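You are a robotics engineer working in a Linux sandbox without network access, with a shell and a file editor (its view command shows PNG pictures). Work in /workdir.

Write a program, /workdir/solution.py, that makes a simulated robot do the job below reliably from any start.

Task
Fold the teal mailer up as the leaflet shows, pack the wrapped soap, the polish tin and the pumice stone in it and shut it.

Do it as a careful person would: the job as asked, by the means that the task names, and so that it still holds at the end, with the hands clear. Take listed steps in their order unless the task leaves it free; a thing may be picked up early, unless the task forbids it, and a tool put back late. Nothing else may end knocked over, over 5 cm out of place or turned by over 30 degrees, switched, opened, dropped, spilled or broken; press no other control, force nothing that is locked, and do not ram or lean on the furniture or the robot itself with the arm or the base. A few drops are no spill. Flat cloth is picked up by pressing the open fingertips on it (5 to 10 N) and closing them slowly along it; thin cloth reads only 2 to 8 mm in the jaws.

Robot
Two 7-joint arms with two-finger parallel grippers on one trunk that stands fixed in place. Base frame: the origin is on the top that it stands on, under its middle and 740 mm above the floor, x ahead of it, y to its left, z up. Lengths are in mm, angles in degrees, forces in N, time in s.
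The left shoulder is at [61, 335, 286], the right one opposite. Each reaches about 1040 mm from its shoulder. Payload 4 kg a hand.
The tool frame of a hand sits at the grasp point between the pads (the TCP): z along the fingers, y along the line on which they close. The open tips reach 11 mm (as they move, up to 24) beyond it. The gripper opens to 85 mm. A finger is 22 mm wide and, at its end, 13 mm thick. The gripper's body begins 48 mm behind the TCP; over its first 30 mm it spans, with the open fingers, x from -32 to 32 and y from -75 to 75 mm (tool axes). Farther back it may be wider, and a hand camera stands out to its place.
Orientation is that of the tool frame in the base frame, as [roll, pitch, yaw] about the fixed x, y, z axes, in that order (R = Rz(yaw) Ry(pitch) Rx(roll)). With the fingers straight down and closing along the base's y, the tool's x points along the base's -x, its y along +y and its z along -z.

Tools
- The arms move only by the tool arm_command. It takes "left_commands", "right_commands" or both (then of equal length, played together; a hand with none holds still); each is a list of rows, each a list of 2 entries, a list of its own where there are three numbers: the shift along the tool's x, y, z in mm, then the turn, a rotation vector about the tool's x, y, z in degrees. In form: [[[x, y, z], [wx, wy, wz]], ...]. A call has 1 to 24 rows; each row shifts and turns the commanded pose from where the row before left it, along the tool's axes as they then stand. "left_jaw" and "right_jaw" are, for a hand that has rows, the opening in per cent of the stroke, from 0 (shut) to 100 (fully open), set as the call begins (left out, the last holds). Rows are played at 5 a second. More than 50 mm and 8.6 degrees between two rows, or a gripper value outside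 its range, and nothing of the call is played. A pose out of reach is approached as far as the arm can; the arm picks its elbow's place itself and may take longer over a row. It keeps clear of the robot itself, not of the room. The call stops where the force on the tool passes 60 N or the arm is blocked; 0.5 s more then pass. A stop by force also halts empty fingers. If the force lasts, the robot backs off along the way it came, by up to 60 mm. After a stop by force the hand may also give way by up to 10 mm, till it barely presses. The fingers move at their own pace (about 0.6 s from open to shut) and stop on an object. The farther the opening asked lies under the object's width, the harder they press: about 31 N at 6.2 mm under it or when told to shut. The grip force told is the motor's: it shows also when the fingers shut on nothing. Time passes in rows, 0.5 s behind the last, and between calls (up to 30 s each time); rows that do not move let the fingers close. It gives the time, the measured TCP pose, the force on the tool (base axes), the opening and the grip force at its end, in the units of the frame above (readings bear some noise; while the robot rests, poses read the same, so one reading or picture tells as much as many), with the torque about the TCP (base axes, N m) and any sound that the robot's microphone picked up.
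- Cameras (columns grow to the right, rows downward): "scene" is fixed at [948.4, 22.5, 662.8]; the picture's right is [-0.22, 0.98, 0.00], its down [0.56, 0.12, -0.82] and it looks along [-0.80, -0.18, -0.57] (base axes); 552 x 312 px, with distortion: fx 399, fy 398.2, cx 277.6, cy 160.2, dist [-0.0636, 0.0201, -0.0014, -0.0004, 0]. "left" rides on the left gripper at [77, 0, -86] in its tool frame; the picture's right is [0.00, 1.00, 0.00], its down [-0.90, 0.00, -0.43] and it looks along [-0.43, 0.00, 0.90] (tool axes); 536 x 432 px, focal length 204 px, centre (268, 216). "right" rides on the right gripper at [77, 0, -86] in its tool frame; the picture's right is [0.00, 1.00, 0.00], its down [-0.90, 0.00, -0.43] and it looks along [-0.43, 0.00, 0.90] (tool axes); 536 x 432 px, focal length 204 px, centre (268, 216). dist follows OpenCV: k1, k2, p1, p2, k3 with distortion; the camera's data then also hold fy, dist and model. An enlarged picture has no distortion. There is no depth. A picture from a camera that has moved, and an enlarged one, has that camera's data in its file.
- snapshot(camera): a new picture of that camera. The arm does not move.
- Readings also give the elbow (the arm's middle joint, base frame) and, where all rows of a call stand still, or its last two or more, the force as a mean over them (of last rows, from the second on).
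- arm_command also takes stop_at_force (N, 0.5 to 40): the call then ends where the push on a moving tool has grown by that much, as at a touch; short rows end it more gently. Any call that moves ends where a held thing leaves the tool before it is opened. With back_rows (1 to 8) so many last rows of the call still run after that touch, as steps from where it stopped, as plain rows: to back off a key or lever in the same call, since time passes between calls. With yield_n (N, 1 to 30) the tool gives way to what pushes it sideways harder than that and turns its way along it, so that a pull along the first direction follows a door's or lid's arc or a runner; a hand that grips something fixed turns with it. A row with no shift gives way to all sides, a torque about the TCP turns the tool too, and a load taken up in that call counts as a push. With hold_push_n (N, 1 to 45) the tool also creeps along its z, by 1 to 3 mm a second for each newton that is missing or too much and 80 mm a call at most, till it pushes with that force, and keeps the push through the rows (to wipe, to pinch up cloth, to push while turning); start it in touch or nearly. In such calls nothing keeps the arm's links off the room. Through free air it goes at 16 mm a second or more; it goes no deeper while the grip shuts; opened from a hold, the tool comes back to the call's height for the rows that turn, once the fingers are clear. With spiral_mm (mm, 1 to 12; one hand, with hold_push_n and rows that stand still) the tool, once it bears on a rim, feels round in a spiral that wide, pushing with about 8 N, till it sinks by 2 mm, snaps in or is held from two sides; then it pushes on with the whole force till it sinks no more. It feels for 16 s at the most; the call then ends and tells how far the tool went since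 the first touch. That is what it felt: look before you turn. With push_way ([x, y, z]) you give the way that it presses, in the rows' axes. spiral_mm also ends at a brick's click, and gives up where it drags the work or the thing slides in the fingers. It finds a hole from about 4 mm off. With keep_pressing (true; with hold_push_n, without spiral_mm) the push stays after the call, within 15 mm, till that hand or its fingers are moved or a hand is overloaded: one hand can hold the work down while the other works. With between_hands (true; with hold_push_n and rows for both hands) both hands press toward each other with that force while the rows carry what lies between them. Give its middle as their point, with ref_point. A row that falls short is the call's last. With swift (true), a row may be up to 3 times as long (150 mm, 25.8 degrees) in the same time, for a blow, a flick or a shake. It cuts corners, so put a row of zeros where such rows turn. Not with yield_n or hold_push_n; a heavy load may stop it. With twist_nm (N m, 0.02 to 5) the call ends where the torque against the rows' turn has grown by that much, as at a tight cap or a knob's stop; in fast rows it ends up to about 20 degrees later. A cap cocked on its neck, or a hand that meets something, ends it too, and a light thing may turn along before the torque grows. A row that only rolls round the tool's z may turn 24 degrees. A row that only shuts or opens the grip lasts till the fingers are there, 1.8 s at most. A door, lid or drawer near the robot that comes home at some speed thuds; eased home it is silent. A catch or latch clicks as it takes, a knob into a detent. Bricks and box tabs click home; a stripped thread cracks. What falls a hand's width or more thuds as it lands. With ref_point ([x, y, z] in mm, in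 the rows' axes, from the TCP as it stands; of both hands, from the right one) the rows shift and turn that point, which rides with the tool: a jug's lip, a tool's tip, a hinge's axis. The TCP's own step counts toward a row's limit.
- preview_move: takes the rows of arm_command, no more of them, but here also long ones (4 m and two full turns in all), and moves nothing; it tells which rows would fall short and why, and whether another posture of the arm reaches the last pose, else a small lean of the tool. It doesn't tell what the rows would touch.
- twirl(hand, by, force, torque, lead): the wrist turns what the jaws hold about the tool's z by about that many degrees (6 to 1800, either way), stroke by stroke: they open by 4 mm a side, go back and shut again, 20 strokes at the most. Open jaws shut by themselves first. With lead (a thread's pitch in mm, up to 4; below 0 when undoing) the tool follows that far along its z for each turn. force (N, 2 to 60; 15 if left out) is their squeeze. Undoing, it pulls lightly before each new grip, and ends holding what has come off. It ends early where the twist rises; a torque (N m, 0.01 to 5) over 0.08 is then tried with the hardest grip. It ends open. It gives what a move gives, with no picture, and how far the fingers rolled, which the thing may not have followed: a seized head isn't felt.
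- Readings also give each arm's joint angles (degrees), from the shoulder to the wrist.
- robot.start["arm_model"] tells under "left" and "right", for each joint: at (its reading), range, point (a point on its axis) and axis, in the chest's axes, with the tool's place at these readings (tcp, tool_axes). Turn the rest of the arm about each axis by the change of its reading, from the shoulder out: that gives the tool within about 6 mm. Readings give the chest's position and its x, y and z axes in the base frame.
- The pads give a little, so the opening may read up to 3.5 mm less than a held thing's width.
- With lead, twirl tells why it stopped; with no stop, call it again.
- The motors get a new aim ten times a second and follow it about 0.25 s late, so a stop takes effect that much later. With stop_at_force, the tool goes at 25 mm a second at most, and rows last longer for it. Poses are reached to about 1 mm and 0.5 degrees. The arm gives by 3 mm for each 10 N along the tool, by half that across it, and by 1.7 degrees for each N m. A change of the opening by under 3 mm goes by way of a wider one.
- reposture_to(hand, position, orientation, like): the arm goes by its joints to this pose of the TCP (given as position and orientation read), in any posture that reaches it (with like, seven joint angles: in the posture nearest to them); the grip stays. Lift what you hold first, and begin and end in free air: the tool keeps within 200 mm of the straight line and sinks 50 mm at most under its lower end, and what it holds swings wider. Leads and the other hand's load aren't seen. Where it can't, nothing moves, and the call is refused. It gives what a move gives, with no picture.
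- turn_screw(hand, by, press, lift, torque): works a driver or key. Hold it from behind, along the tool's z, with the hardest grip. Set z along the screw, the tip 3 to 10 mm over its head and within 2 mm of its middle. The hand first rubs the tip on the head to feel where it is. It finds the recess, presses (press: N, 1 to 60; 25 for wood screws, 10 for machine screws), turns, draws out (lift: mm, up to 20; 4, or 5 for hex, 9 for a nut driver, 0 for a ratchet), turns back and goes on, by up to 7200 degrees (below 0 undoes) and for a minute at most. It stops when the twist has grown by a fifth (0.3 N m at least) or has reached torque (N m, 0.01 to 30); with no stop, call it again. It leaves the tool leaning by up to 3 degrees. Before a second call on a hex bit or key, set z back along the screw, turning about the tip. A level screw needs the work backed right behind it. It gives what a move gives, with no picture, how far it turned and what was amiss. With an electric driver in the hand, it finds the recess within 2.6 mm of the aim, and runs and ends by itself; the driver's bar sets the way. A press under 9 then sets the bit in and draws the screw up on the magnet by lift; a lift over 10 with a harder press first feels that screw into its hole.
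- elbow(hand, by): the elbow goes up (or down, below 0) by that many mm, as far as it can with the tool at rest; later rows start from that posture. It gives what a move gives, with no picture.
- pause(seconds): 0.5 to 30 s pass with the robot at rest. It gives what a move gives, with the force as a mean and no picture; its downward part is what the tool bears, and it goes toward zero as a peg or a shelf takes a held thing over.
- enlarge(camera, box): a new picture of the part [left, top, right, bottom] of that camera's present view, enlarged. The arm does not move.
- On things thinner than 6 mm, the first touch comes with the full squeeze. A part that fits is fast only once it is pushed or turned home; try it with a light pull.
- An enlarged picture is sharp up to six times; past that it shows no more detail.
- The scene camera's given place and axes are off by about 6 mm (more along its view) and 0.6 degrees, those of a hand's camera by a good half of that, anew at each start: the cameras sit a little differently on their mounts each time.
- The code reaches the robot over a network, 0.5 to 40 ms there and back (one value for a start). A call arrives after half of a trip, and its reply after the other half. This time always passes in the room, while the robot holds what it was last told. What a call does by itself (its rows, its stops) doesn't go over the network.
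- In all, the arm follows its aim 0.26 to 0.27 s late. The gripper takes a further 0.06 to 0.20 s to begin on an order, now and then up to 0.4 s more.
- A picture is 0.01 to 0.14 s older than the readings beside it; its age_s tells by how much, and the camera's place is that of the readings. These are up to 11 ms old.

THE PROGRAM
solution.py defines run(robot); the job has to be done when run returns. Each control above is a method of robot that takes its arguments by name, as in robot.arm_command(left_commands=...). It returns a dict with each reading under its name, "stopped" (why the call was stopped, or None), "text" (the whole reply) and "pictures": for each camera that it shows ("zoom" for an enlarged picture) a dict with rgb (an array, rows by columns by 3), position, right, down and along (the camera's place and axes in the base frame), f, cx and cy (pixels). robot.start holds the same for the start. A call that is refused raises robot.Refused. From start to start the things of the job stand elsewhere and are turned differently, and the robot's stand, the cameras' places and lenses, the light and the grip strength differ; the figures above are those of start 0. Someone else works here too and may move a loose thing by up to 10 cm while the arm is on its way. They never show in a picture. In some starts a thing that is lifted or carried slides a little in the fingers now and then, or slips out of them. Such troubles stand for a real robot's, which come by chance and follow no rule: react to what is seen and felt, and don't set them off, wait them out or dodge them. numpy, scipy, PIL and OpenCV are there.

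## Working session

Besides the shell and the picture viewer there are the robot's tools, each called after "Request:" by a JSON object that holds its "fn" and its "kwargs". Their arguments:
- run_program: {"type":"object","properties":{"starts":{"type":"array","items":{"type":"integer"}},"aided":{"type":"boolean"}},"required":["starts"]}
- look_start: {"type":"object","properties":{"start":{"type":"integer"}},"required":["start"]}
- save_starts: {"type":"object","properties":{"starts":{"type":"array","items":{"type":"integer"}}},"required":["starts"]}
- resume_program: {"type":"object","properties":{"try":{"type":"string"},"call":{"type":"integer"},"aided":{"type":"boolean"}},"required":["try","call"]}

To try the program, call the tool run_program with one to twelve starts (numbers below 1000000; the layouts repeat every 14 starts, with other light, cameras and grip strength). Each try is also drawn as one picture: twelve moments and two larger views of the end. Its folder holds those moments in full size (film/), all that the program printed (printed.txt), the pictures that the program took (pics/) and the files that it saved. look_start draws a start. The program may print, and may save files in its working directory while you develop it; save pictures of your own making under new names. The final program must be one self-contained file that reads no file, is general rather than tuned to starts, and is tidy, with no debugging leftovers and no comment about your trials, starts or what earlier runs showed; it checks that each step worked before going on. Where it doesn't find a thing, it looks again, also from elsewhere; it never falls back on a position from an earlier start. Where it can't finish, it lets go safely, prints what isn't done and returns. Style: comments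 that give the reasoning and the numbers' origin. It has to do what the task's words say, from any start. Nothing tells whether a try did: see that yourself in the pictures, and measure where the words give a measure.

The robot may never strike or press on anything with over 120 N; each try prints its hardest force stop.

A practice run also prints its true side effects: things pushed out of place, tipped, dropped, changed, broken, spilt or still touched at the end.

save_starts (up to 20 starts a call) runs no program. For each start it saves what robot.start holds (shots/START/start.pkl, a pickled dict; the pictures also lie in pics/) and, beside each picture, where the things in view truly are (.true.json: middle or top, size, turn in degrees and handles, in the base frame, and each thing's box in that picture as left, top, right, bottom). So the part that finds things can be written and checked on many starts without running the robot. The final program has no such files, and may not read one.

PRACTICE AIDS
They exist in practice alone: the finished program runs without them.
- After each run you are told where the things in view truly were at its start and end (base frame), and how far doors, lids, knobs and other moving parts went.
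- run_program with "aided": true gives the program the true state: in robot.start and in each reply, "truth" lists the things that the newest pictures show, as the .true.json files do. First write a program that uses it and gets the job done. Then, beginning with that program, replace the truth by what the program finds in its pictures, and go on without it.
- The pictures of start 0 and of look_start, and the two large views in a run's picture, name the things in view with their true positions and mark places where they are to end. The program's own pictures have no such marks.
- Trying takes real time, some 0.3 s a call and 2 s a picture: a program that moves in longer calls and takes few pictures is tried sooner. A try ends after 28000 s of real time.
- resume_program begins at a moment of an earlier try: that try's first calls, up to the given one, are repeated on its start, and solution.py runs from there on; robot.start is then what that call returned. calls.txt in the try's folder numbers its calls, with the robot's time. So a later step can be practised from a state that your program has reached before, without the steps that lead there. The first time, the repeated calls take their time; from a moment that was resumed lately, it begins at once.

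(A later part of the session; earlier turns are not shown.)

```bash
cd /workdir; cat s/steps.py
```

```text
# ---------------------------------------------------------------- the steps
def arc(angle, radius):
    """Outward and up from a crease to a point on the outer face of a panel that is folded by that angle."""
    return radius * cs(angle) + 1.5 * sn(angle), 1.5 + radius * sn(angle) - 1.5 * cs(angle)


def on_tuck(u, slope, fold, radius, behind=0):
    """A point of the tuck flap, when the lid stands so many degrees up from lying back."""
    way = slope + fold
    return np.array([u, 63.4 + 109 * cs(slope) + radius * cs(way) + behind * sn(way), 62 + 109 * sn(slope) + radius * sn(way) - behind * cs(way)])


class Job(Handler):
    """The leaflet's steps. Each one starts from the folds that were last seen, so that it can be tried again."""

    def confirm(self, hand, name, angles, least):
        """Measures a fold, whose likeliest angles come first."""
        self.look(hand, states=[{name: angle} for angle in angles])
        if self.folds[name] < least:
            raise Failed(f"the fold stands at only {self.folds[name]:.0f} degrees")

    def pinch_flap(self, hand, frame):
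        self.follow(hand, [frame] * 2, 8, jaws={hand: 0})
        if not 1.3 < self.rig.width(hand) < 6:
            raise Failed("the flap is not between the fingers")

    def bite(self, hand, outside, inside, inward, force):
        """Presses a pad, which just touches the bench, against the edge of a flat panel. Gives its shift from `inside`."""
        rig = self.rig
        self.follow(hand, [outside] * 4, 6)
        up, off = np.clip((rig.force(hand)[2] - 3) / 3, -1, 3), 1
        for _ in range(6):
            self.follow(hand, [moved(inside, inward * off + Z * up)] * 4, 4)
            felt = rig.force(hand)
            missing = force + 0.7 * max(0, felt[2]) + felt @ self.M.R @ inward  # the bench's friction takes a part
            if missing < 1.5:
                return inward * off + Z * up
            off += min(3.5, 0.6 * missing)
            up += np.clip((felt[2] - 3) / 6, -0.5, 1)
        raise Failed("no edge was felt")

    def fold_front(self):
        """A pad lifts the wall's edge by friction, gets under it and lays it over."""
        first = self.folds.get("front", 0)

        def pad(c, angle, radius=None):
            out, up = arc(angle, radius or np.interp(angle, (0, 60, 120), (55, 46, 45)))
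            R = tool(c.camera, np.interp(angle, (30, 100), (5, c.forward)), c.side)
            up += 11 * abs(sn(c.side)) - np.interp(angle, (0, 10), (1, 0))
            return pad_at((c.u, -56.5 - out, up), R, 48, -V), 48, {"front": angle}

        def over(c):
            return [pad(c, angle) for angle in (8, 15, 30, 50, 70, 90, 110, 130, 145, 160) if angle > first - 15]

        def frames(c):
            outside = pad(c, max(0, first - 8), 68)
            return [moved(outside, 25 * Z), outside] + over(c)

        works = options(frames, lambda c: abs(c.side) / 30 + c.forward / 100, u=(-70, -40, 40, 70), camera=(0, 180), side=(0, -15, 15), forward=(5, 25))
        holds = presses(44, u=(-70, -45, -20, 20, 45, 70), v=[25], camera=(-90, -45, -135, 0, 180, 90), forward=(0, 25), side=(0, -15, 15, -30, 30))
        hand, c = self.prepare(works, holds, give=0, spacing=1 / 150)
        self.follow(hand, frames(c)[:2], 6)
        if first < 10:  # The crease yields at 12 degrees with 3.6 N at the edge, which takes a bite of 12 N.
            off = self.bite(hand, pad(c, 0, 68), pad(c, 0, 54), V, 13)
            self.follow(hand, [moved(pad(c, angle, 54), off) for angle in (10, 20, 30, 38)], 2.2)
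            self.follow(hand, [pad(c, 30, 62), pad(c, 6, 64)], 8)
        self.follow(hand, over(c), 5)
        self.rig.call("pause", seconds=9)  # the crease creeps for about 10 s
        self.follow(hand, [pad(c, 130), pad(c, 100), pad(c, 80), moved(pad(c, 80), 50 * Z)], 12)
        self.let_go(other(hand))
        self.confirm(hand, "front", range(87, -5, -12), 70)

    def raise_back(self):
        """The back wall has no free edge. So it is held flat, and the floor is tipped up by the front wall."""
        def tipped(c, angle):
            (p, R), hinge, turn = astride(c)[-1][0], np.array([c.u, -56.5, 1.5]), rot(U, -angle / 4)
            p = hinge + 113 * (V - cs(angle) * V + sn(angle) * Z) + turn @ (p - hinge)
            return (p, turn @ R), 3, {"floor": angle, "back": angle, "front": 90 - 0.75 * angle}

        def frames(c):
            return astride(c) + [tipped(c, angle) for angle in range(15, 76, 15)] + [(*astride(c)[-1][:2], {"back": a}) for a in (8, 16, 26, 38)]

        holds = presses(30, u=(-80, -50, 50, 80), v=[88], camera=(-90, -45, -135, 0, 180, 45, 135, 90), forward=(0, 15), side=(0, -20, 20, -40, 40))
        hand, c = self.prepare(pinches(frames=frames), holds, overhang=45, shared=8)
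        self.follow(hand, [tipped(c, angle) for angle in range(15, 76, 15)], 12)
        self.rig.call("pause", seconds=3)
        self.rig.shift(other(hand), 22 * Z, mm=8)
        self.follow(hand, [tipped(c, 60), tipped(c, 45)], 12)
        self.rig.shift(other(hand), 110 * Z)
        self.grips[other(hand)] = None
        self.follow(hand, [tipped(c, angle) for angle in (30, 15, 0)], 12)
        self.folds["front"] = 90
        self.confirm(other(hand), "back", (34, 40, 28, 21, 14, 7, 0), 20)

    def fold_back(self):
        """A finger hooks behind a wing of the lid and stands it up. Then the hand pinches it and lays the wall over."""
        first = self.folds["back"] + self.folds.get("lid", 0) * 0.6

        def hook(c, angle, behind=0):
            out, up = arc(angle, 156)
            R = tool(c.camera, c.forward * np.interp(angle, (40, 80), (1, 0)), c.s * c.side)
            return pad_at((c.s * 116, 56.5 + out + behind, up - np.interp(angle, (30, 90), (22, 34))), R, 60, V), 60, {"back": angle}

        def held(c, angle):
            point = c.s * 116, 56.5 + 61 * cs(angle), 61 * sn(angle) + 62
            return tips_at(point, tool(c.camera, 0, c.s * c.side), 3), 3, {"back": angle, "lid": 90 - angle}

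        def hooking(c):
            return [moved(hook(c, first - 2, 18), 50 * Z), hook(c, first - 2, 18)] + [hook(c, angle) for angle in np.linspace(first, 80, 4)]

        def frames(c):
            return hooking(c) + [held(c, angle) for angle in (90, 105, 120, 135, 150)] + [(*moved(held(c, 90), 80 * Z)[:2], {"back": 84, "lid": -27})]

        works = options(frames, lambda c: (c.side + c.forward) / 100, s=(1, -1), camera=(0, 180), side=(0, 15, 30), forward=(0, 15))
        hand, c = self.prepare(works, pinches(), give=10, overhang=20, shared=9)
        self.follow(hand, hooking(c), 12)
        self.pinch_flap(hand, held(c, 84))
        self.follow(hand, [held(c, 90)], 4)
        # Bearing on the wall's top keeps the floor down, so that the other hand can make room.
        sunk = self.rig.bear(hand, 20)
        self.follow(hand, [moved(held(c, angle), sunk) for angle in (100, 110, 120)], 4)
        self.let_go(other(hand))
        self.make_way(other(hand), [self.M.pose(held(c, 150)[0])], room=170)
        self.follow(hand, [moved(held(c, angle), sunk) for angle in (130, 140, 150)], 4)
        self.rig.call("pause", seconds=8)
        self.follow(hand, [moved(held(c, angle), sunk) for angle in (135, 120, 108)], 8)
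        self.rig.jaws(hand, 85)
        self.follow(hand, [moved(held(c, 90), 10 * Z), moved(held(c, 85), 90 * Z)], 15)
        self.folds.update({"front": 78, "lid": -27, **{(ear, s): -14 for ear in ("front ear", "back ear") for s in (1, -1)}})
        self.confirm(hand, "back", range(84, 30, -8), 72)

    def fold_ear(self, wall, s):
        """The shut fingers sweep an ear round till it lies against its wall."""
        name, back = (wall + " ear", s), wall == "back"
        first = self.folds[name]

        def pushed(c, angle):
            camera = -np.interp(angle, (10, 100), (c.turn, 90 if back else c.turn))
            R = tool(90 + s * (camera - 90), np.interp(angle, (30, 150), (c.ahead, c.forward)), s * np.interp(angle, (10, 90, 150), (c.side, 0, c.last)))
            at = s * (100 + np.interp(angle, (10, 60, 150), (46 if back else 38, 37, 40))), 71 if back else -79
            tip = touching(name, {**self.folds, **upright, name: angle}, at, R, SHUT)
            return tips_at(tip + Z * max(0, 7 - (tip + SHUT @ R.T)[:, 2].min()), R, 0), 0, {**upright, name: max(angle, first)}

        def frames(c):
            sweep = [pushed(c, angle) for angle in np.linspace(first, 166, 10)]
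            behind = moved(sweep[0], V * (12 if back else -12))
            return [moved(behind, (s * 32, 0, 20)), behind] + sweep

        upright = {} if back else {"front": 90}
        choices = (dict(turn=(0, 45, 90), side=(0, 15, 30), ahead=(15, 30, 40), forward=(10, 25)) if back
                   else dict(turn=(90, -90), side=(0, 15), ahead=[0], forward=(0, -10)))
        works = options(frames, lambda c: (c.side + c.ahead + c.last + abs(c.forward)) / 150, last=(0, 15), **choices)
        hand, c = self.prepare(works, pinches(self.sides()))
        self.follow(hand, frames(c), 10)
        self.rig.call("pause", seconds=2)
        self.follow(hand, [moved(pushed(c, angle), up * Z) for angle, up in ((145, 0), (120, 6), (95, 16), (80, 60))], 16, 8)
        self.confirm(hand, name, (93, 60, 30, 0), 75)

    def right_back_wall(self, s):
        """Folding its ear lets the back wall sink. A push on the ear's upper edge stands it up again."""
        def frames(c):
            R = tool(90 - s * (c.turn + 90), c.forward, s * c.side)

            def pushed(wall, above=0):
                Q, t = placed({"back": wall, ("back ear", s): 90})["back ear", s]
                return tips_at(Q @ (s * 142, 103.2, 1.5) + t + (0, -4, above), R, 0), 0, {"back": min(wall, 90)}
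            return [pushed(70, 20), pushed(70), pushed(80), pushed(90), pushed(93)]

        if self.folds["back"] < 81:
            hand, c = self.prepare(options(frames, lambda c: (c.turn / 3 + c.side + c.forward) / 100, turn=(0, 45), side=(0, 15), forward=(10, 25)), pinches())
            self.follow(hand, frames(c), 4)
            self.rig.shift(hand, 30 * Z, mm=10)
            self.confirm(hand, "back", range(84, 60, -5), 76)

    def roll(self, s):
        """An end strip is lifted like the front wall, rolled over the ears, and pressed down till its tabs click into the floor."""
        rig, strip = self.rig, [("outer", s), ("top", s), ("inner", s)]
        outer, top, inner = strip

        def outer_pad(c, crease, angle, radius, folds):
            out, up = arc(angle, radius)
            up += 11 * sn(c.forward) - np.interp(angle, (0, 5), (1, 0))
            return pad_at((s * (crease + out), np.interp(angle, (55, 100), (-28, -20)), up), tool(-90, c.forward, s * 5), 54, s * U), 54, folds

        def curl(c, angle, radius=62):
            return outer_pad(c, 167, angle, radius, {inner: angle})

        def lift(c, angle):
            return outer_pad(c, 103.5, 18 + 1.1 * angle, np.interp(angle, (0, 35), (104, 98)), {outer: angle, top: 45})

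        def over(c, angle, fold, radius, lean):
            R = tool(-90, c.forward * np.interp(fold, (40, 90), (1, 0.5)), s * lean)
            folds = {outer: angle, top: max(0, fold - 25), inner: min(fold, 25)}
            return pad_at(touching(inner, folds, (s * (170.5 + radius), 0), R, FINGER * (1, -s * np.sign(R[0, 1]), 1)), R, 54, -s * U), 54, folds

        def down(c, z, lean, fold):
            return pad_at((s * 106.5, 0, z), tool(-90, c.forward * lean / 50, s * lean), 54, s * U), 54, {outer: 90, top: 90, inner: fold}

        def lifting(c):
            return [moved(curl(c, 0, 75), 25 * Z), curl(c, 0, 75), curl(c, 40)] + [lift(c, angle) for angle in range(0, 76, 15)]

        def rolling(c):
            pushes = [over(c, *a) for a in ((28, 22, 42, c.side), (50, 28, 36, c.side), (72, 30, 26, c.side), (90, 35, 14, 20),
                                            (90, 55, 17, 25), (90, 75, 24, 25), (90, 92, 33, 25))]
            return [moved(pushes[0], 60 * Z)] + pushes + [down(c, 38, 22, 10), down(c, 35, 14, 20), down(c, 34, 5, 30)]

        def seated(lean):
            return tips_at((s * 100.3, 0, 30), tool(-90, 0, s * lean), 10), 10, {}

        def measure(*states):
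            self.look(hand, states=[dict(zip(strip, state)) for state in states])

        flat = self.folds.get(outer, 0) < 22
        works = options(lambda c: lifting(c) * flat + rolling(c), lambda c: (c.forward + 15 - c.side) / 100, forward=(0, 15, 30), side=(0, 15))
        hand, c = self.prepare(works, pinches(self.sides()))
        if flat:
            self.follow(hand, lifting(c)[:2], 6)
            if self.folds.get(inner, 0) + self.folds.get(top, 0) < 12:
                off = self.bite(hand, curl(c, 0, 75), curl(c, 0), -s * U, 9)
                self.follow(hand, [moved(curl(c, angle), off) for angle in (10, 20, 30, 40, 50)], 4)
                self.follow(hand, [curl(c, 40, 72), curl(c, 6, 72)], 12)
            self.follow(hand, [curl(c, 6, 56), curl(c, 17, 53), curl(c, 30, 51)], 5)
            self.follow(hand, lifting(c)[3:], 7)
            self.follow(hand, [lift(c, 55), lift(c, 35), lift(c, 18)], 15)
            self.follow(hand, [moved(lift(c, 18), 45 * Z), rolling(c)[0]], 25, 8)
            measure((39, 12, 12), (20, 12, 12), (3, 12, 12), (0, 0, 0))
            if self.folds[outer] < 22:
                raise Failed("the end strip stayed down")
        self.follow(hand, rolling(c)[:2], 25, 8)
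        self.follow(hand, rolling(c)[2:], 6, 4)
        for z, width in ((33, 40), (30, 26)):
            self.follow(hand, [(pad_at((s * 106.5, 0, z), tool(-90), 54, s * U),)], 6, 8, jaws={hand: width})
        rig.heard = ""
        for _ in range(3):  # Rocking works the inner wall's tabs over the floor.
            self.follow(hand, [seated(-8)], 5, 4, jaws={hand: 22})
            rig.jaws(hand, 0, 1)
            self.follow(hand, [seated(2)], 45, 2)
            if rig.width(hand) < 11:
                break
        for force in (20, 26, 32, 38):
            if "click" not in rig.heard:
                rig.bear(hand, force)
        rig.bear(hand, 0)
        rig.jaws(hand, 44)
        rig.shift(hand, 80 * Z, mm=20)
        measure((90, 81, 99), (51, 52, 45), (70, 65, 70), (39, 12, 12))
        if self.folds[outer] < 80:
            raise Failed("the side wall's tabs did not catch")
        self.folds.update({outer: 90, top: 81, inner: 99, ("front ear", s): 90, ("back ear", s): 90, "front": 90})
        self.locked |= {*strip, ("front ear", s), ("back ear", s), "front"}

    def pack(self, name, s):
        """The goods lie side by side across the floor, clear of where the lid's wings and tuck flap go down.

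        The hand can't get near a side wall. So it sets a thing down farther in, then leans away and pushes it out."""
        rig, width = self.rig, THINGS[name][1]
        u, end = s * (60 - width / 2) if s else -2, s * (78 - width)

        def lowered(c):
            return Frame(u, 6, c.turn).pose(shifted(grasp(c.pitch, width), Z * (3 if s else 14))), width + 8, {}

        def pushing(c, to):
            R = rot(V, -25 * s) @ lowered(c)[0][1]
            return pad_at((to, 6, 9 + 11 * abs(R[2, 0])), R, width + 8, -s * U), width + 8, {}

        def frames(c):
            return [moved(lowered(c), 85 * Z), lowered(c)] + ([pushing(c, u - s * (width / 2 + 4)), pushing(c, end)] if s else [])

        for _ in range(4):
            picks = self.best_picks(name)
            works = options(frames, lambda c: picks[c.pitch][0] + abs(c.pitch) / 50, pitch=PITCHES[:3], turn=(90, -90))
            if min(picks[pitch][0].min() for pitch in PITCHES[:3]) > 1.5:
                self.set_aside(name, self.M.out(card(self.folds)))
                continue
            hand, c = self.prepare(works, give=2)
            if self.pick(name, hand, c.pitch):
                break
        else:
            raise Failed(f"the {name} can't be taken")
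        self.approach(hand, [self.M.pose(frame[0]) for frame in frames(c)])
        self.check_load(name)
        self.look(hand)
        self.follow(hand, frames(c)[:1], 20)
        self.set_down(name, hand, self.M.pose(lowered(c)[0]))
        if s:
            self.follow(hand, frames(c)[2:] + frames(c)[2:3], 5, 5)
        rig.shift(hand, -90 * rig.aim[hand][1][:, 2] * (0.5, 0.5, 1), mm=20)

    def fold_wing(self, s):
        """A wing is pinched and turned square to the lid; then one finger lays it against the lid."""
        name, slope = ("wing", s), self.folds["back"] + self.folds["lid"]
        first = np.clip(self.folds.get(name, 0), 22, 90)

        def on_lid(u, along, off, slope):
            return np.array([s * u, 62 + along * cs(slope) - off * sn(slope), 62 + along * sn(slope) + off * cs(slope)])

        def turned(c, angle, width=3, behind=0):
            point = on_lid(92 + 38 * cs(angle), 68, 38 * sn(angle) - behind, 90 - c.lean)
            return tips_at(point, tool(90 - s * (90 + angle), -c.lean), width), width, {"lid": 6 - c.lean, name: angle}

        def pushed(u, along, off, slope, lean, angle):
            return pad_at(on_lid(u, along, off + 11, slope), tool(-90, -lean), 40, s * U), 40, {"lid": slope - 84, name: angle}

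        def pushing(c):
            return [pushed(90, 65, 24, 70, c.lean, 95), pushed(70, 58, 20, 66, 5, 135), pushed(56, 50, 12, 60, 0, 160), pushed(49, 48, 4, 52, 0, 170)]

        def frames(c):
            around = *turned(c, first, 75, 14 + (84 - c.lean - slope) * 1.2)[:2], {}
            return [moved(around, 45 * Z), around] + [turned(c, angle) for angle in np.linspace(first, 98, 5)] + pushing(c)

        hand, c = self.prepare(options(frames, lambda c: (22 - c.lean) / 30, lean=(8, 15, 22)), pinches(self.sides()))
        self.follow(hand, frames(c)[:2], 15)
        self.pinch_flap(hand, frames(c)[2])
        self.follow(hand, frames(c)[3:7], 8, 7)
        self.follow(hand, pushing(c), 7, 5, jaws={hand: 40})
        self.rig.call("pause", seconds=1.5)
        self.follow(hand, [moved(pushing(c)[2], (s * out, -ahead, up)) for out, ahead, up in ((5, 20, 10), (40, 45, 25), (55, 45, 90))], 16)
        self.folds["lid"] = -19
        self.confirm(hand, name, range(96, -5, -16), 84)

    def fold_tuck(self):
        def held(c, slope, fold, width=3):
            R = tool(c.camera, slope + fold - 90, c.side)
            return tips_at(on_tuck(c.u, slope, fold, 24 + 11 * abs(sn(c.side))), R, width), width, {"lid": slope - 84, "tuck": fold}

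        def frames(c):
            around = *moved(held(c, 63, 27, 85), 22 * V)[:2], {}
            return [moved(around, 45 * Z), around] + [held(c, *a) for a in ((63, 27), (50, 55), (38, 82), (28, 107))]

        works = options(frames, lambda c: abs(c.side) / 50 + abs(c.u) / 200, u=(0, -30, 30), camera=(0, 180), side=(0, -15, 15))
        hand, c = self.prepare(works, pinches(self.sides()))
        self.follow(hand, frames(c)[:2], 15)
        self.pinch_flap(hand, frames(c)[2])
        self.follow(hand, frames(c)[3:], 8, 5)
        self.rig.call("pause", seconds=2)
        self.follow(hand, [held(c, 60, 55)], 10, 5)
        self.rig.jaws(hand, 70, 2)
        self.rig.shift(hand, -70 * self.rig.aim[hand][1][:, 2], mm=20)
        self.folds["lid"] = -21
        self.confirm(hand, "tuck", range(53, -5, -13), 35)

    def shut(self):
        """A finger on the tuck flap swings the lid over, keeps the flap bent till it is behind the front wall, and presses the lid home."""
        def rim(c):
            R = tool(90 - 90 * c.s, c.forward, c.s * 25)
            on = tips_at((c.s * 105.5, 0, 65) + 3 * R[:, 0], R, 0), 0, {}
            return [moved(on, 25 * Z), on]

        def swung(c, slope, fold, lean):
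            point = on_tuck(c.u, slope, fold, 36, np.interp(slope + fold, (120, 200), (7, 1.5))) + Z * 11 * abs(sn(c.side))
            return pad_at(point, tool(c.camera, lean, c.side), 50, -V), 50, {"lid": slope - 88, "tuck": fold}

        def home(c, slope, lean):
            point = c.u, 63 + 70 * cs(slope) + 1.5 * sn(slope), 62 + 70 * sn(slope) - 1.5 * cs(slope) + 11 * abs(sn(c.side))
            return pad_at(point, tool(c.camera, lean, c.side), 62, V), 62, {"lid": slope - 90, "tuck": 95}

        def frames(c):
            behind = *moved(swung(c, 60, 58, 0), 25 * V)[:2], {}
            return [moved(behind, 45 * Z), behind] + [swung(c, *a) for a in ((62, 55, 0), (80, 72, 0), (95, 92, 0), (110, 106, 0),
                                                                              (130, 114, 3), (146, 118, 8), (156, 115, 16))]

        works = options(frames, lambda c: abs(c.side) / 50 + abs(c.u) / 200, u=(0, -30, 30), camera=(0, 180), side=(0, -15, 15))
        holds = options(rim, lambda c: c.forward / 100, lambda c: c, s=(1, -1), forward=(0, 15), thickness=[0], force=[30])
        hand, c = self.prepare(works, holds)
        self.follow(hand, frames(c), 7)
        self.follow(hand, [home(c, 165, 8), home(c, 173, 4), home(c, 180, 2)], 5, jaws={hand: 62})
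        self.rig.bear(hand, 10)
        self.rig.shift(hand, 90 * Z, mm=15)
        self.let_go(other(hand))
        self.look(hand, states=[{"lid": lid, "tuck": tuck} for lid, tuck in ((96, 83), (80, 95), (65, 60), (40, 55), (10, 55), (-20, 55))])
        if self.folds["back"] + self.folds["lid"] < 172:
            raise Failed("the lid did not stay shut")

    def recover(self):
        """Lets go of everything after a failure, and draws the hands back."""
        rig = self.rig
        for hand in HANDS:
            rig.aim[hand], self.grips[hand] = rig.pose(hand), None
            if rig.aim[hand][0][2] < 200:
                with contextlib.suppress(Failed):
                    if 1 < rig.width(hand) < 30:
                        rig.jaws(hand, 44)
                    rig.shift(hand, -75 * unit(rig.aim[hand][1][:, 2] - Z), mm=12)

    def attempt(self, step):
        """Tries a step up to four times, in another way if there is a good one."""
        self.tried = []
        for _ in range(4):
            self.attempted = None
            try:
                step()
                return True
            except Failed as failure:
                print("Trying again, because", failure)
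                self.tried.append(self.attempted)
                self.recover()
        return False


def run(robot):
    job = Job(Rig(robot))
    steps = {"find the mailer and the goods": job.survey, "fold the front wall": job.fold_front,
             "raise the back wall": job.raise_back, "fold the back wall": job.fold_back}
    for s, side in ((1, "first"), (-1, "second")):
        steps[f"fold the {side} front ear"] = functools.partial(job.fold_ear, "front", s)
        steps[f"fold the {side} back ear"] = functools.partial(job.fold_ear, "back", s)
        if s > 0:
            steps["right the back wall"] = functools.partial(job.right_back_wall, s)
        steps[f"roll the {side} side wall"] = functools.partial(job.roll, s)
    for name, s in zip(THINGS, (1, -1, 0)):
        steps[f"pack the {name}"] = functools.partial(job.pack, name, s)
    steps.update({"fold the first wing": functools.partial(job.fold_wing, 1), "fold the second wing": functools.partial(job.fold_wing, -1),
                  "fold the tuck flap": job.fold_tuck, "shut the lid": job.shut})
    for i, step in enumerate(steps.values()):
        if not job.attempt(step):
            print("Not done:", ", ".join(list(steps)[i:]))
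            return
```

```bash
cd /workdir; cat s/eyes.py; cat dev/sim.py dev/world.py dev/dbg.py
```

```text
# ------------------------------------------------------------------- seeing
class Chart:
    """A grid on the bench."""

    def __init__(self, centre, half, step):
        self.step, self.corner = step, np.array(centre[:2], float) - half
        self.shape = tuple((np.full(2, 2) * half / step + 1).astype(int))
        self.xy = np.stack(np.indices(self.shape), -1) * step + self.corner

    def read(self, values, points):
        i = np.clip(((points[..., :2] - self.corner) / self.step + 0.5).astype(int), 0, np.array(self.shape) - 1)
        return values[i[..., 0], i[..., 1]]


BENCH = Chart((250, 0), (500, 850), 4)  # all that the hands reach


def paint(mask, outlines):
    for corners in outlines:
        if len(corners) > 2:
            cv2.fillConvexPoly(mask, cv2.convexHull(np.clip(8 * corners, -1e5, 1e5).astype(np.int32)), 1, shift=3)
    return mask


def sample(image, pixels):
    """Values at rows of pixels; 0 outside the picture."""
    return cv2.remap(image, np.float32(pixels), None, cv2.INTER_LINEAR) if len(pixels) else np.zeros(pixels.shape[:-1])


class View:
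    """A picture. `mount` is how its camera sits other than told: three shifts (mm) and three turns (degrees)."""

    def __init__(self, camera, picture, mount, robot_parts):
        self.camera, self.mount = camera, mount
        self.position = np.array(picture["position"], float)
        self.axes = np.array([picture["right"], picture["down"], picture["along"]], float)
        self.f = np.array([picture["f"], picture.get("fy") or picture["f"]])
        self.centre = np.array([picture["cx"], picture["cy"]])
        self.rgb = np.array(picture["rgb"], np.float32)
        if picture.get("dist") is not None:
            lens = np.array([[self.f[0], 0, self.centre[0]], [0, self.f[1], self.centre[1]], [0, 0, 1]])
            self.rgb = cv2.undistort(self.rgb, lens, np.array(picture["dist"], float))
        r, g, b = np.moveaxis(cv2.GaussianBlur(self.rgb, (0, 0), 0.7), -1, 0)
        # (g - r) / (g + r) is 0.2 and more on the card, also in shade, and below 0.05 on bench, floor and robot.
        self.green = g - r
        self.teal = (g - r > 0.1 * (g + r) + 2) & (abs(b - g) < 0.17 * g + 3)
        self.tint = np.dstack([np.log((r + 8) / (g + 8)), np.log((b + 8) / (g + 8))])
        robot = paint(np.zeros(g.shape, np.uint8), [self.project(p[self.depth(p) > 15]) for p in robot_parts])
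        self.open = np.float32(cv2.dilate(robot, np.ones((9, 9), np.uint8)) == 0)
        self.open[[0, -1]] = self.open[:, [0, -1]] = 0
        self.vote = np.where(self.teal, 1, -self.open)

    def depth(self, points):
        return (points - self.position) @ self.axes[2]

    def project(self, points):
        d = ((points - self.position) @ self.axes.T - self.mount[:3]) @ Rotation.from_rotvec(self.mount[3:], True).as_matrix()
        return d[..., :2] / np.maximum(d[..., 2:], 1) * self.f + self.centre

    def shadow(self, corners):
        """Which pixels the panels cover."""
        return paint(np.zeros(self.teal.shape, np.uint8), [self.project(c) for c in corners])

    def edges(self, rim, corners, reach):
        """Looks for the card's outline up to `reach` mm beside where the model has it.

        Gives the rim points that should show, on which face of the card, the way out in the picture, the
        size of a pixel in mm, and the pixels where the outline is (nan where none was found)."""
        pixels, depth, covered = self.project(rim), self.depth(rim[:, 0]), np.float32(self.shadow(corners))
        out = (pixels[:, 2] - pixels[:, 0])[:, ::-1] * (1, -1)
        out /= size(out)[:, None] + 1e-9
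        out *= np.where(sample(covered, pixels[:, :1] + 4 * out[:, None]) < sample(covered, pixels[:, :1] - 4 * out[:, None]), 1, -1)
        face = (((pixels[:, 1] - pixels[:, 0]) * out).sum(1) > 0).astype(int)
        at = pixels[np.arange(len(rim)), face]
        probes = at[:, None] + np.array([[-3], [2.5], [6]]) * out[:, None]
        index = np.flatnonzero((abs(sample(covered, probes) - (1, 0, 0)).sum(1) < 0.2)
                               & (sample(self.open, probes)[:, 1] > 0.9) & (depth > 40))
        at, out, pixel = at[index], out[index], depth[index] / self.f[0]
        steps = np.arange(-45, 45.1, 0.5)
        line = at[:, None] + steps[:, None] * out[:, None]
        drop = -ndimage.gaussian_filter1d(sample(self.green, line), 2, axis=1, order=1)
        teal, other_stuff = sample(self.vote, line) > 0, sample(self.vote, line) < 0
        away = abs(steps) / np.maximum(2.5, reach / pixel)[:, None]
        score = drop * np.roll(teal, 6, 1) * np.roll(other_stuff, -6, 1) * np.maximum(0, 1 - away ** 2) ** 0.2
        peak = drop * (abs(steps - steps[score.argmax(1), None]) < 1.1)
        peak = np.maximum(0, peak - 0.8 * peak.max(1, keepdims=True)) + 1e-9
        found = at + out * (peak @ steps / peak.sum(1))[:, None]
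        found[score.max(1) < 1] = np.nan
        return index, face[index], out, pixel, found


def shape_of(M, folds):
    """The card's rim points (lower face, upper face, a step along the rim) and its panels' corners, in the base frame."""
    return M.out(np.vstack(folded(RIMS, folds))), [M.out(corners) for corners in folded(CORNERS, folds)]


def search(views, centre, folds, far, turns):
    """The places within `far` mm where the card would lie on most teal, best first."""
    points, chart = card(folds)[::11], Chart(centre, far, 12)
    found = []
    for yaw in turns:
        spots = points @ rot(Z, yaw).T + lifted(chart.xy.reshape(-1, 1, 2), 0)
        score = sum(sample(view.vote, view.project(spots)).mean(1) for view in views)
        found.append((score.max(), Frame(*chart.xy.reshape(-1, 2)[score.argmax()], yaw)))
    return [M for _, M in sorted(found, key=lambda f: -f[0])]


def fit(views, M, folds, doubt, loose=None, mounts=()):
    """Draws the model's outline onto the outline in the pictures.

    `doubt` (mm) and `loose` (degrees for each fold) say how far it may be off; `mounts` are cameras
    to calibrate, each with its tolerances. Gives place, folds and the share of the outline that fits."""
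    loose = loose or {}
    first = np.concatenate([[*M.c[:2], M.yaw], [folds.get(name, 0) for name in loose], *[m for m, _ in mounts]])
    sigma = np.concatenate([[doubt, doubt, doubt / 2], list(loose.values()), *[s for _, s in mounts]])

    def take(x):
        for i, (mount, _) in enumerate(mounts):
            mount[:] = x[3 + len(loose) + 6 * i:][:6]
        return Frame(*x[:3]), {**folds, **dict(zip(loose, x[3:]))}

    def misses(rim, matches):
        return np.concatenate([((view.project(rim[i, face]) - found) * out).sum(1) * pixel
                               for view, (i, face, out, pixel, found) in zip(views, matches)])

    x = first.copy()
    for reach in np.geomspace(max(3 * doubt, 1.5 * max([0, *loose.values()]), 6), 3, 7):
        rim, corners = shape_of(*take(x))
        matches = [view.edges(rim, corners, reach) for view in views]
        miss = misses(rim, matches)
        slopes = np.column_stack([misses(shape_of(*take(x + 0.05 * d))[0], matches) - miss for d in np.eye(len(x))]) / 0.05
        good = np.isfinite(miss)
        # Neighbouring rim points err together, so that each counts like one of 3 mm or 2 pixels.
        noise = np.hypot(3, 2 * np.concatenate([m[3] for m in matches]))[good]
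        step = np.zeros(len(x))
        for _ in range(5):
            weight = 1 / noise ** 2 / (1 + ((miss[good] + slopes[good] @ step) / (reach / 2.5)) ** 2)
            weighted = slopes[good].T * weight
            step = np.linalg.solve(weighted @ slopes[good] + np.diag(sigma ** -2), (first - x) / sigma ** 2 - weighted @ miss[good])
        x += step
    return *take(x), float((abs(miss[good]) < 2.5).sum() / (len(miss) + 10))


def mismatch(views, M, folds):
    """The area (cm2, over all views) where model and teal differ."""
    corners = shape_of(M, folds)[1]
    return sum(((view.shadow(corners) != view.teal) * view.open).sum() * (view.depth(M.c) / view.f[0]) ** 2 for view in views) / 100


def bench_tint(views, M):
    """The colour that one camera gives the bench: the commonest one round the flat blank."""
    colours = []
    for view in views:
        beside = ndimage.distance_transform_edt(view.shadow(shape_of(M, {})[1]) == 0) * view.depth(M.c) / view.f[0]
        colours.append(view.tint[(beside > 10) & (beside < 50) & (view.vote < 0)])
    colours = np.vstack(colours)
    tint = np.median(colours, 0)
    for _ in range(3):
        tint = np.median(colours[size(colours - tint) < 0.08], 0)
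    return tint


def blend(views, images, chart, z):
    """The mean of images on a level plane, the sharper ones counting more, and where any shows it with under 5 mm a pixel."""
    total, count, points = 0, 0, lifted(chart.xy, z)
    for view, image in zip(views, images):
        pixels, sharpness = view.project(points), view.position[2] * view.f[0] / ((points - view.position) ** 2).sum(2)
        weight = (sample(view.open, pixels) > 0.99) * sharpness ** 2
        total, count = total + weight[..., None] * np.atleast_3d(sample(np.float32(image), pixels)), count + weight
    seen = count > 0.2 ** 2
    return *np.moveaxis(total, 2, 0) / np.where(seen, count, np.inf), seen


def bench_layout(views, tints, M):
    """The bench's near edge (outward normal, distance), and the cells of BENCH that are bare and that are taken."""
    # Shade leaves the bench's tint within 0.04; the neighbours' boards and the room's floor are 0.15 off.
    strange, seen = blend(views, [ramp(size(view.tint - tints[view.camera]), 0.04, 0.12) for view in views], BENCH, 0)
    blank = paint(np.zeros(BENCH.shape, np.uint8), [(c[:, :2] - BENCH.corner)[:, ::-1] / BENCH.step for c in shape_of(M, {})[1]])
    blank = ndimage.binary_dilation(blank, iterations=3)
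    near = seen & ~blank & (size(BENCH.xy - M.c[:2]) < 550)
    places, gain, lines = BENCH.xy[near] - M.c[:2], strange[near] - 0.5, []
    for angle in np.arange(0, 360, 0.5):  # the longest line with bench on this side and other colours beyond
        normal = heading(angle)
        profile = np.cumsum(np.bincount(np.maximum(places @ normal[:2], 0).astype(int), gain, 400)[:400])
        step = (profile[60:] + profile[:-60] - 2 * profile[30:-30]) * (2 - normal @ M.R @ V)
        lines.append((step.max(), normal, M.c @ normal + 30 + step.argmax()))
    _, normal, distance = max(lines, key=lambda line: line[0])
    on_bench = BENCH.xy @ normal[:2] < distance - 10
    return normal, distance, on_bench & (blank | seen & (strange < 0.5)), on_bench & ~blank & (strange > 0.7)


# length, width, and the height at which a thing's colour gives its middle from any side; all are 18 mm tall
THINGS = {"wrapped soap": (88, 50, 9), "polish tin": (54, 54, 14), "pumice stone": (80, 36, 10)}


def likeness(view, name, tints):
    """How much each pixel looks like a thing: cream, blue, or speckled grey."""
    red, blue = np.moveaxis(view.tint - tints[view.camera], -1, 0)
    if name == "wrapped soap":
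        return ramp(blue, -0.06, -0.14) * ramp(red + 0.2 * blue, 0.08, 0.03) * ~view.teal
    if name == "polish tin":
        return ramp(blue, 0.22, 0.34) * ramp(red, -0.1, -0.2)
    light = cv2.GaussianBlur(np.log(view.rgb.sum(2) + 30), (0, 0), 0.6)
    speckle = cv2.medianBlur(abs(light - cv2.medianBlur(light, 5)), 5)
    return ramp(speckle, 0.006, 0.018) * ramp(np.hypot(red, blue), 0.16, 0.1)


def footprint(name, xy):
    """Distance from a thing's outline, for points in its own frame; below 0 inside."""
    length, width, _ = THINGS[name]
    if length == width:
        return size(xy[..., :2]) - width / 2
    over = abs(xy[..., :2]) - (length / 2, width / 2)
    return size(np.maximum(over, 0)) + np.minimum(over.max(-1), 0)


def find(views, tints, name, chart, above=0, allowed=None):
    """Where a thing's shape is most filled with its look and least ringed by it or by wood. Gives place and score (1 at best)."""
    looks = [likeness(view, name, tints) for view in views]
    looks = [np.dstack([look, np.maximum(look, 0.5 * ramp(view.tint[..., 1] - tints[view.camera][1], -0.06, -0.14))])
             for view, look in zip(views, looks)]
    turns = np.arange(0, 180, 10) if THINGS[name][0] > THINGS[name][1] else np.zeros(1)
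    for ring_from in (4, 0):  # first the right spot, then the exact place
        like, unlike, seen = blend(views, looks, chart, THINGS[name][2] + above)
        window, best = Chart((0, 0), 64, chart.step), (-np.inf,)
        barred = 0 if allowed is None else 1.0 * ~BENCH.read(allowed, chart.xy)
        for yaw in turns:
            beside, score = footprint(name, window.xy @ rot(Z, yaw)[:2, :2]), -barred
            inside = ramp(beside / chart.step, 0.5, -0.5)
            for image, part in ((like, inside), (-unlike, (1 - inside) * (beside > ring_from - 1) * (beside < ring_from + 14))):
                total, shown = (cv2.filter2D(np.float32(a), -1, part / part.sum(), borderType=cv2.BORDER_CONSTANT) for a in (image, seen))
                score = score + total / np.maximum(shown, 0.6)
            best = max(best, (score.max(), *chart.xy.reshape(-1, 2)[score.argmax()], yaw))
        chart, turns = Chart(best[1:3], 76, 1), best[3] + (np.arange(-8, 8.1, 1) if len(turns) > 1 else turns)
    return Frame(*best[1:]), best[0]
import sys,time,traceback
src=''.join(open(f'/workdir/s/{f}.py').read() for f in ('geo','rig','eyes','plan','watch','handle','steps'))
open('/tmp/all.py','w').write(src); exec(compile(src,'/tmp/all.py','exec'))
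exec(open('/workdir/dev/dbg.py').read())
VERB='-v' in sys.argv
def short(c): return c and ' '.join(f'{k[:3]}={v:g}' for k,v in vars(c).items() if k not in('force','thickness'))
class FRig(Rig):
    def __init__(s,st,now):
        super().__init__(SimpleNamespace(start=st)); s.now=now; s.aim={h:Rig.pose(s,h) for h in HANDS}; s.w=dict.fromkeys(HANDS,85); s.t=0
    def pose(s,h): return s.aim[h]
    def parts(s,c): return []
    def call(s,name,**k): s.t+=k.get('seconds',0)
    def move(s,paths,mm=45,deg=8,jaws=None,**o):
        for h,p in paths.items():
            ps=between(s.aim[h],p,mm,deg); s.t+=.2*len(ps)+.5
            sl=slack(s.shoulder[h],*stacked(ps)).min()
            if sl<-8: print('      !! slack',h,round(sl),traceback.extract_stack()[-3].name,traceback.extract_stack()[-3].lineno)
            s.aim[h]=p[-1]
        s.w.update(jaws or {}); s.heard+='click'; return True
    def width(s,h):
        if s.w[h]==0 and s.job.loaded==h: return THINGS[s.job.last_seen[0]][1]
        if s.w[h]==0 and s.job.grips[h]: return s.job.grips[h].thickness
        return s.w[h] or 2
    def bear(s,h,f): return -14*Z if f==20 and not s.job.grips[h] else 0*Z
    def reaches(s,h,p): return True
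    def settle(s,h): pass
class SJob(Job):
    def __init__(s,rig):
        super().__init__(rig); rig.job=s
    def survey(s):
        s.__dict__.update(W); s.M=Frame(*M0); s.things={k:Frame(*r) for k,r in T0.items()}
    def look(s,*h,states=({},)):
        s.folds.update(states[0])
        if ('back ear',1) in states[0]: s.folds['back']=72
    def snap(s,c): pass
    def spot(s,*a): return True
    def bite(s,*a): return 0*Z
    def choose(s,*a,**k):
        t=time.time(); p=super().choose(*a,**k); s.last=p
        if VERB: print(f'      plan {p.cost:.2f} at {p.place.row[0]} {"stay" if p.place is s.M else ""} {p.hand} [{short(p.work.choice)}] hold [{p.hold and short(p.hold.choice)}] {time.time()-t:.1f}s')
        return p
    def bring(s,leg):
        s.notes.append(f'carry{leg.hand[0].upper()}({leg.cost:.1f})->{leg.places[-1].round().astype(int).tolist()}'); super().bring(leg)
    def set_aside(s,name,used):
        super().set_aside(name,used); s.notes.append(f'{name[-5:]}->{s.things[name].c[:2].round().astype(int).tolist()}')
    def attempt(s,step):
        s.notes=[]; s.last=None; t=time.time(); ok=super().attempt(step)
        name=step.func.__name__+str(step.args) if hasattr(step,'func') else step.__name__
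        if s.last and (VERB or s.notes or s.last.cost>1.3 or not ok): print(f'  {name[-22:]:22} {s.last.cost:.2f} {s.last.hand[0]} {time.time()-t:.0f}s',*s.notes)
        return ok
Job=SJob
for n in [int(a) for a in sys.argv[1:] if a[0]!='-']:
    st,now,W,M0,T0=pickle.load(open(f'/workdir/dev/w{n}.pkl','rb'))
    g=FRig(st,now); Rig_=Rig; Rig=lambda r:g; t=time.time(); print('== layout',n,M0.round())
    try: run(None)
    except Exception: traceback.print_exc()
    Rig=Rig_; print('  cpu',round(time.time()-t),'robot',round(g.t),flush=True)
# builds offline worlds from saved surveys
import glob,sys
for f in ('geo','rig','eyes','plan','watch'): exec(open(f'/workdir/s/{f}.py').read())
exec(open('/workdir/dev/dbg.py').read())
ims=[]
for n in range(int(sys.argv[1]),14,2):
    st,raw=pickle.load(open(glob.glob(f'/workdir/runs/05[56]_start{n}/views.pkl')[0],'rb'))
    g=Rig(SimpleNamespace(start=st)); w=Watch(g); it=iter(raw)
    def snap(camera=None):
        cam,pic,rd,tr=next(it); g.now=rd; return w.view(cam,pic)
    w.snap=snap; g.unwind=lambda:None; w.round_trip=lambda *a:[snap() for _ in range(len(raw)-3)]
    w.survey()
    st=dict(st,pictures={'scene':st['pictures']['scene']})
    pickle.dump((st,dict(g.now,pictures=None),dict(normal=w.normal,edge=w.edge,bare=w.bare,near=w.near,beside=w.beside),w.M.row[0],{k:f.row[0] for k,f in w.things.items()}),open(f'/workdir/dev/w{n}.pkl','wb'))
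    rgb=np.dstack([blend(w.views,[v.rgb[...,k] for v in w.views],BENCH,0)[0] for k in range(3)])
    for k,col in ((4,(120,0,0)),(3,(0,0,120)),(0,(0,0,0))): m=w.beside[...,k]<0; rgb[m]=rgb[m]*.5+col
    rgb[abs(w.depth(BENCH.xy))<2.5]=(0,255,0)
    ims.append(rgb[::-1,::-1][40:])

import pickle
np.set_printoptions(precision=1, suppress=True, linewidth=200)
def st0(n): return pickle.load(open(f'/workdir/shots/{n}/start.pkl','rb'))
def truth(r,name):
    for t in r.get('truth') or []:
        if t['name']==name: return t
def true_frame(r):
    t=truth(r,'teal mailer'); return t and Frame(*t['centre'][:2],t['yaw'])
def ab(r,*keys):
    a={''.join(w[0] for w in t['name'][12:].split()):t['now'] for t in r.get('truth') or [] if t['name'].startswith('teal mailer ') and 'now' in t}
    t=truth(r,'teal mailer')
    return (f"M={t['centre']},{t['yaw']},{t['tilt']} " if t else '')+' '.join(f"{k}={a.get(k)}" for k in keys)
def patch(robot,n):
    s=st0(n)
    for k in('arm_model','chest axes','chest position','pictures'):
        if not robot.start.get(k): robot.start[k]=s[k]
def zoom(robot,P,mm,cam='scene'):
    p=robot.start['pictures'][cam]; d=np.array(P)-p['position']; z=d@p['along']; x=p['cx']+p['f']*(d@p['right'])/z; y=p['cy']+p['f']*(d@p['down'])/z
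    w=mm*p['f']/z; H,W=p['rgb'].shape[:2]; h=w*H/W
    return robot.enlarge(camera=cam,box=[int(max(0,x-w)),int(max(0,y-h)),int(min(W,x+w)),int(min(H,y+h))])
```

```bash
cd /workdir; sed -i "s/def pose(s,h): return s.aim\[h\]/def pose(s,h): return s.aim[h] if hasattr(s,'aim') else Rig.pose(s,h)/" dev/sim.py; export OMP_NUM_THREADS=1; timeout 550 python3 dev/sim.py 3 -v 2>&1 | tail -80
```

```text
== layout 3 [266. -64.  79.]
      plan 1.37 at [265.9 -64.1  78.8] stay right [u=-70 cam=180 sid=0 for=5] hold [u=45 v=25 cam=-45 for=0 sid=15] 5.0s
  fold_front             1.37 r 5s
Trying again, because there is no room for it
Trying again, because there is no room for it
Trying again, because there is no room for it
Trying again, because there is no room for it
Not done: raise the back wall, fold the back wall, fold the first front ear, fold the first back ear, right the back wall, roll the first side wall, fold the second front ear, fold the second back ear, roll the second side wall, pack the wrapped soap, pack the polish tin, pack the pumice stone, fold the first wing, fold the second wing, fold the tuck flap, shut the lid
  cpu 38 robot 50
```

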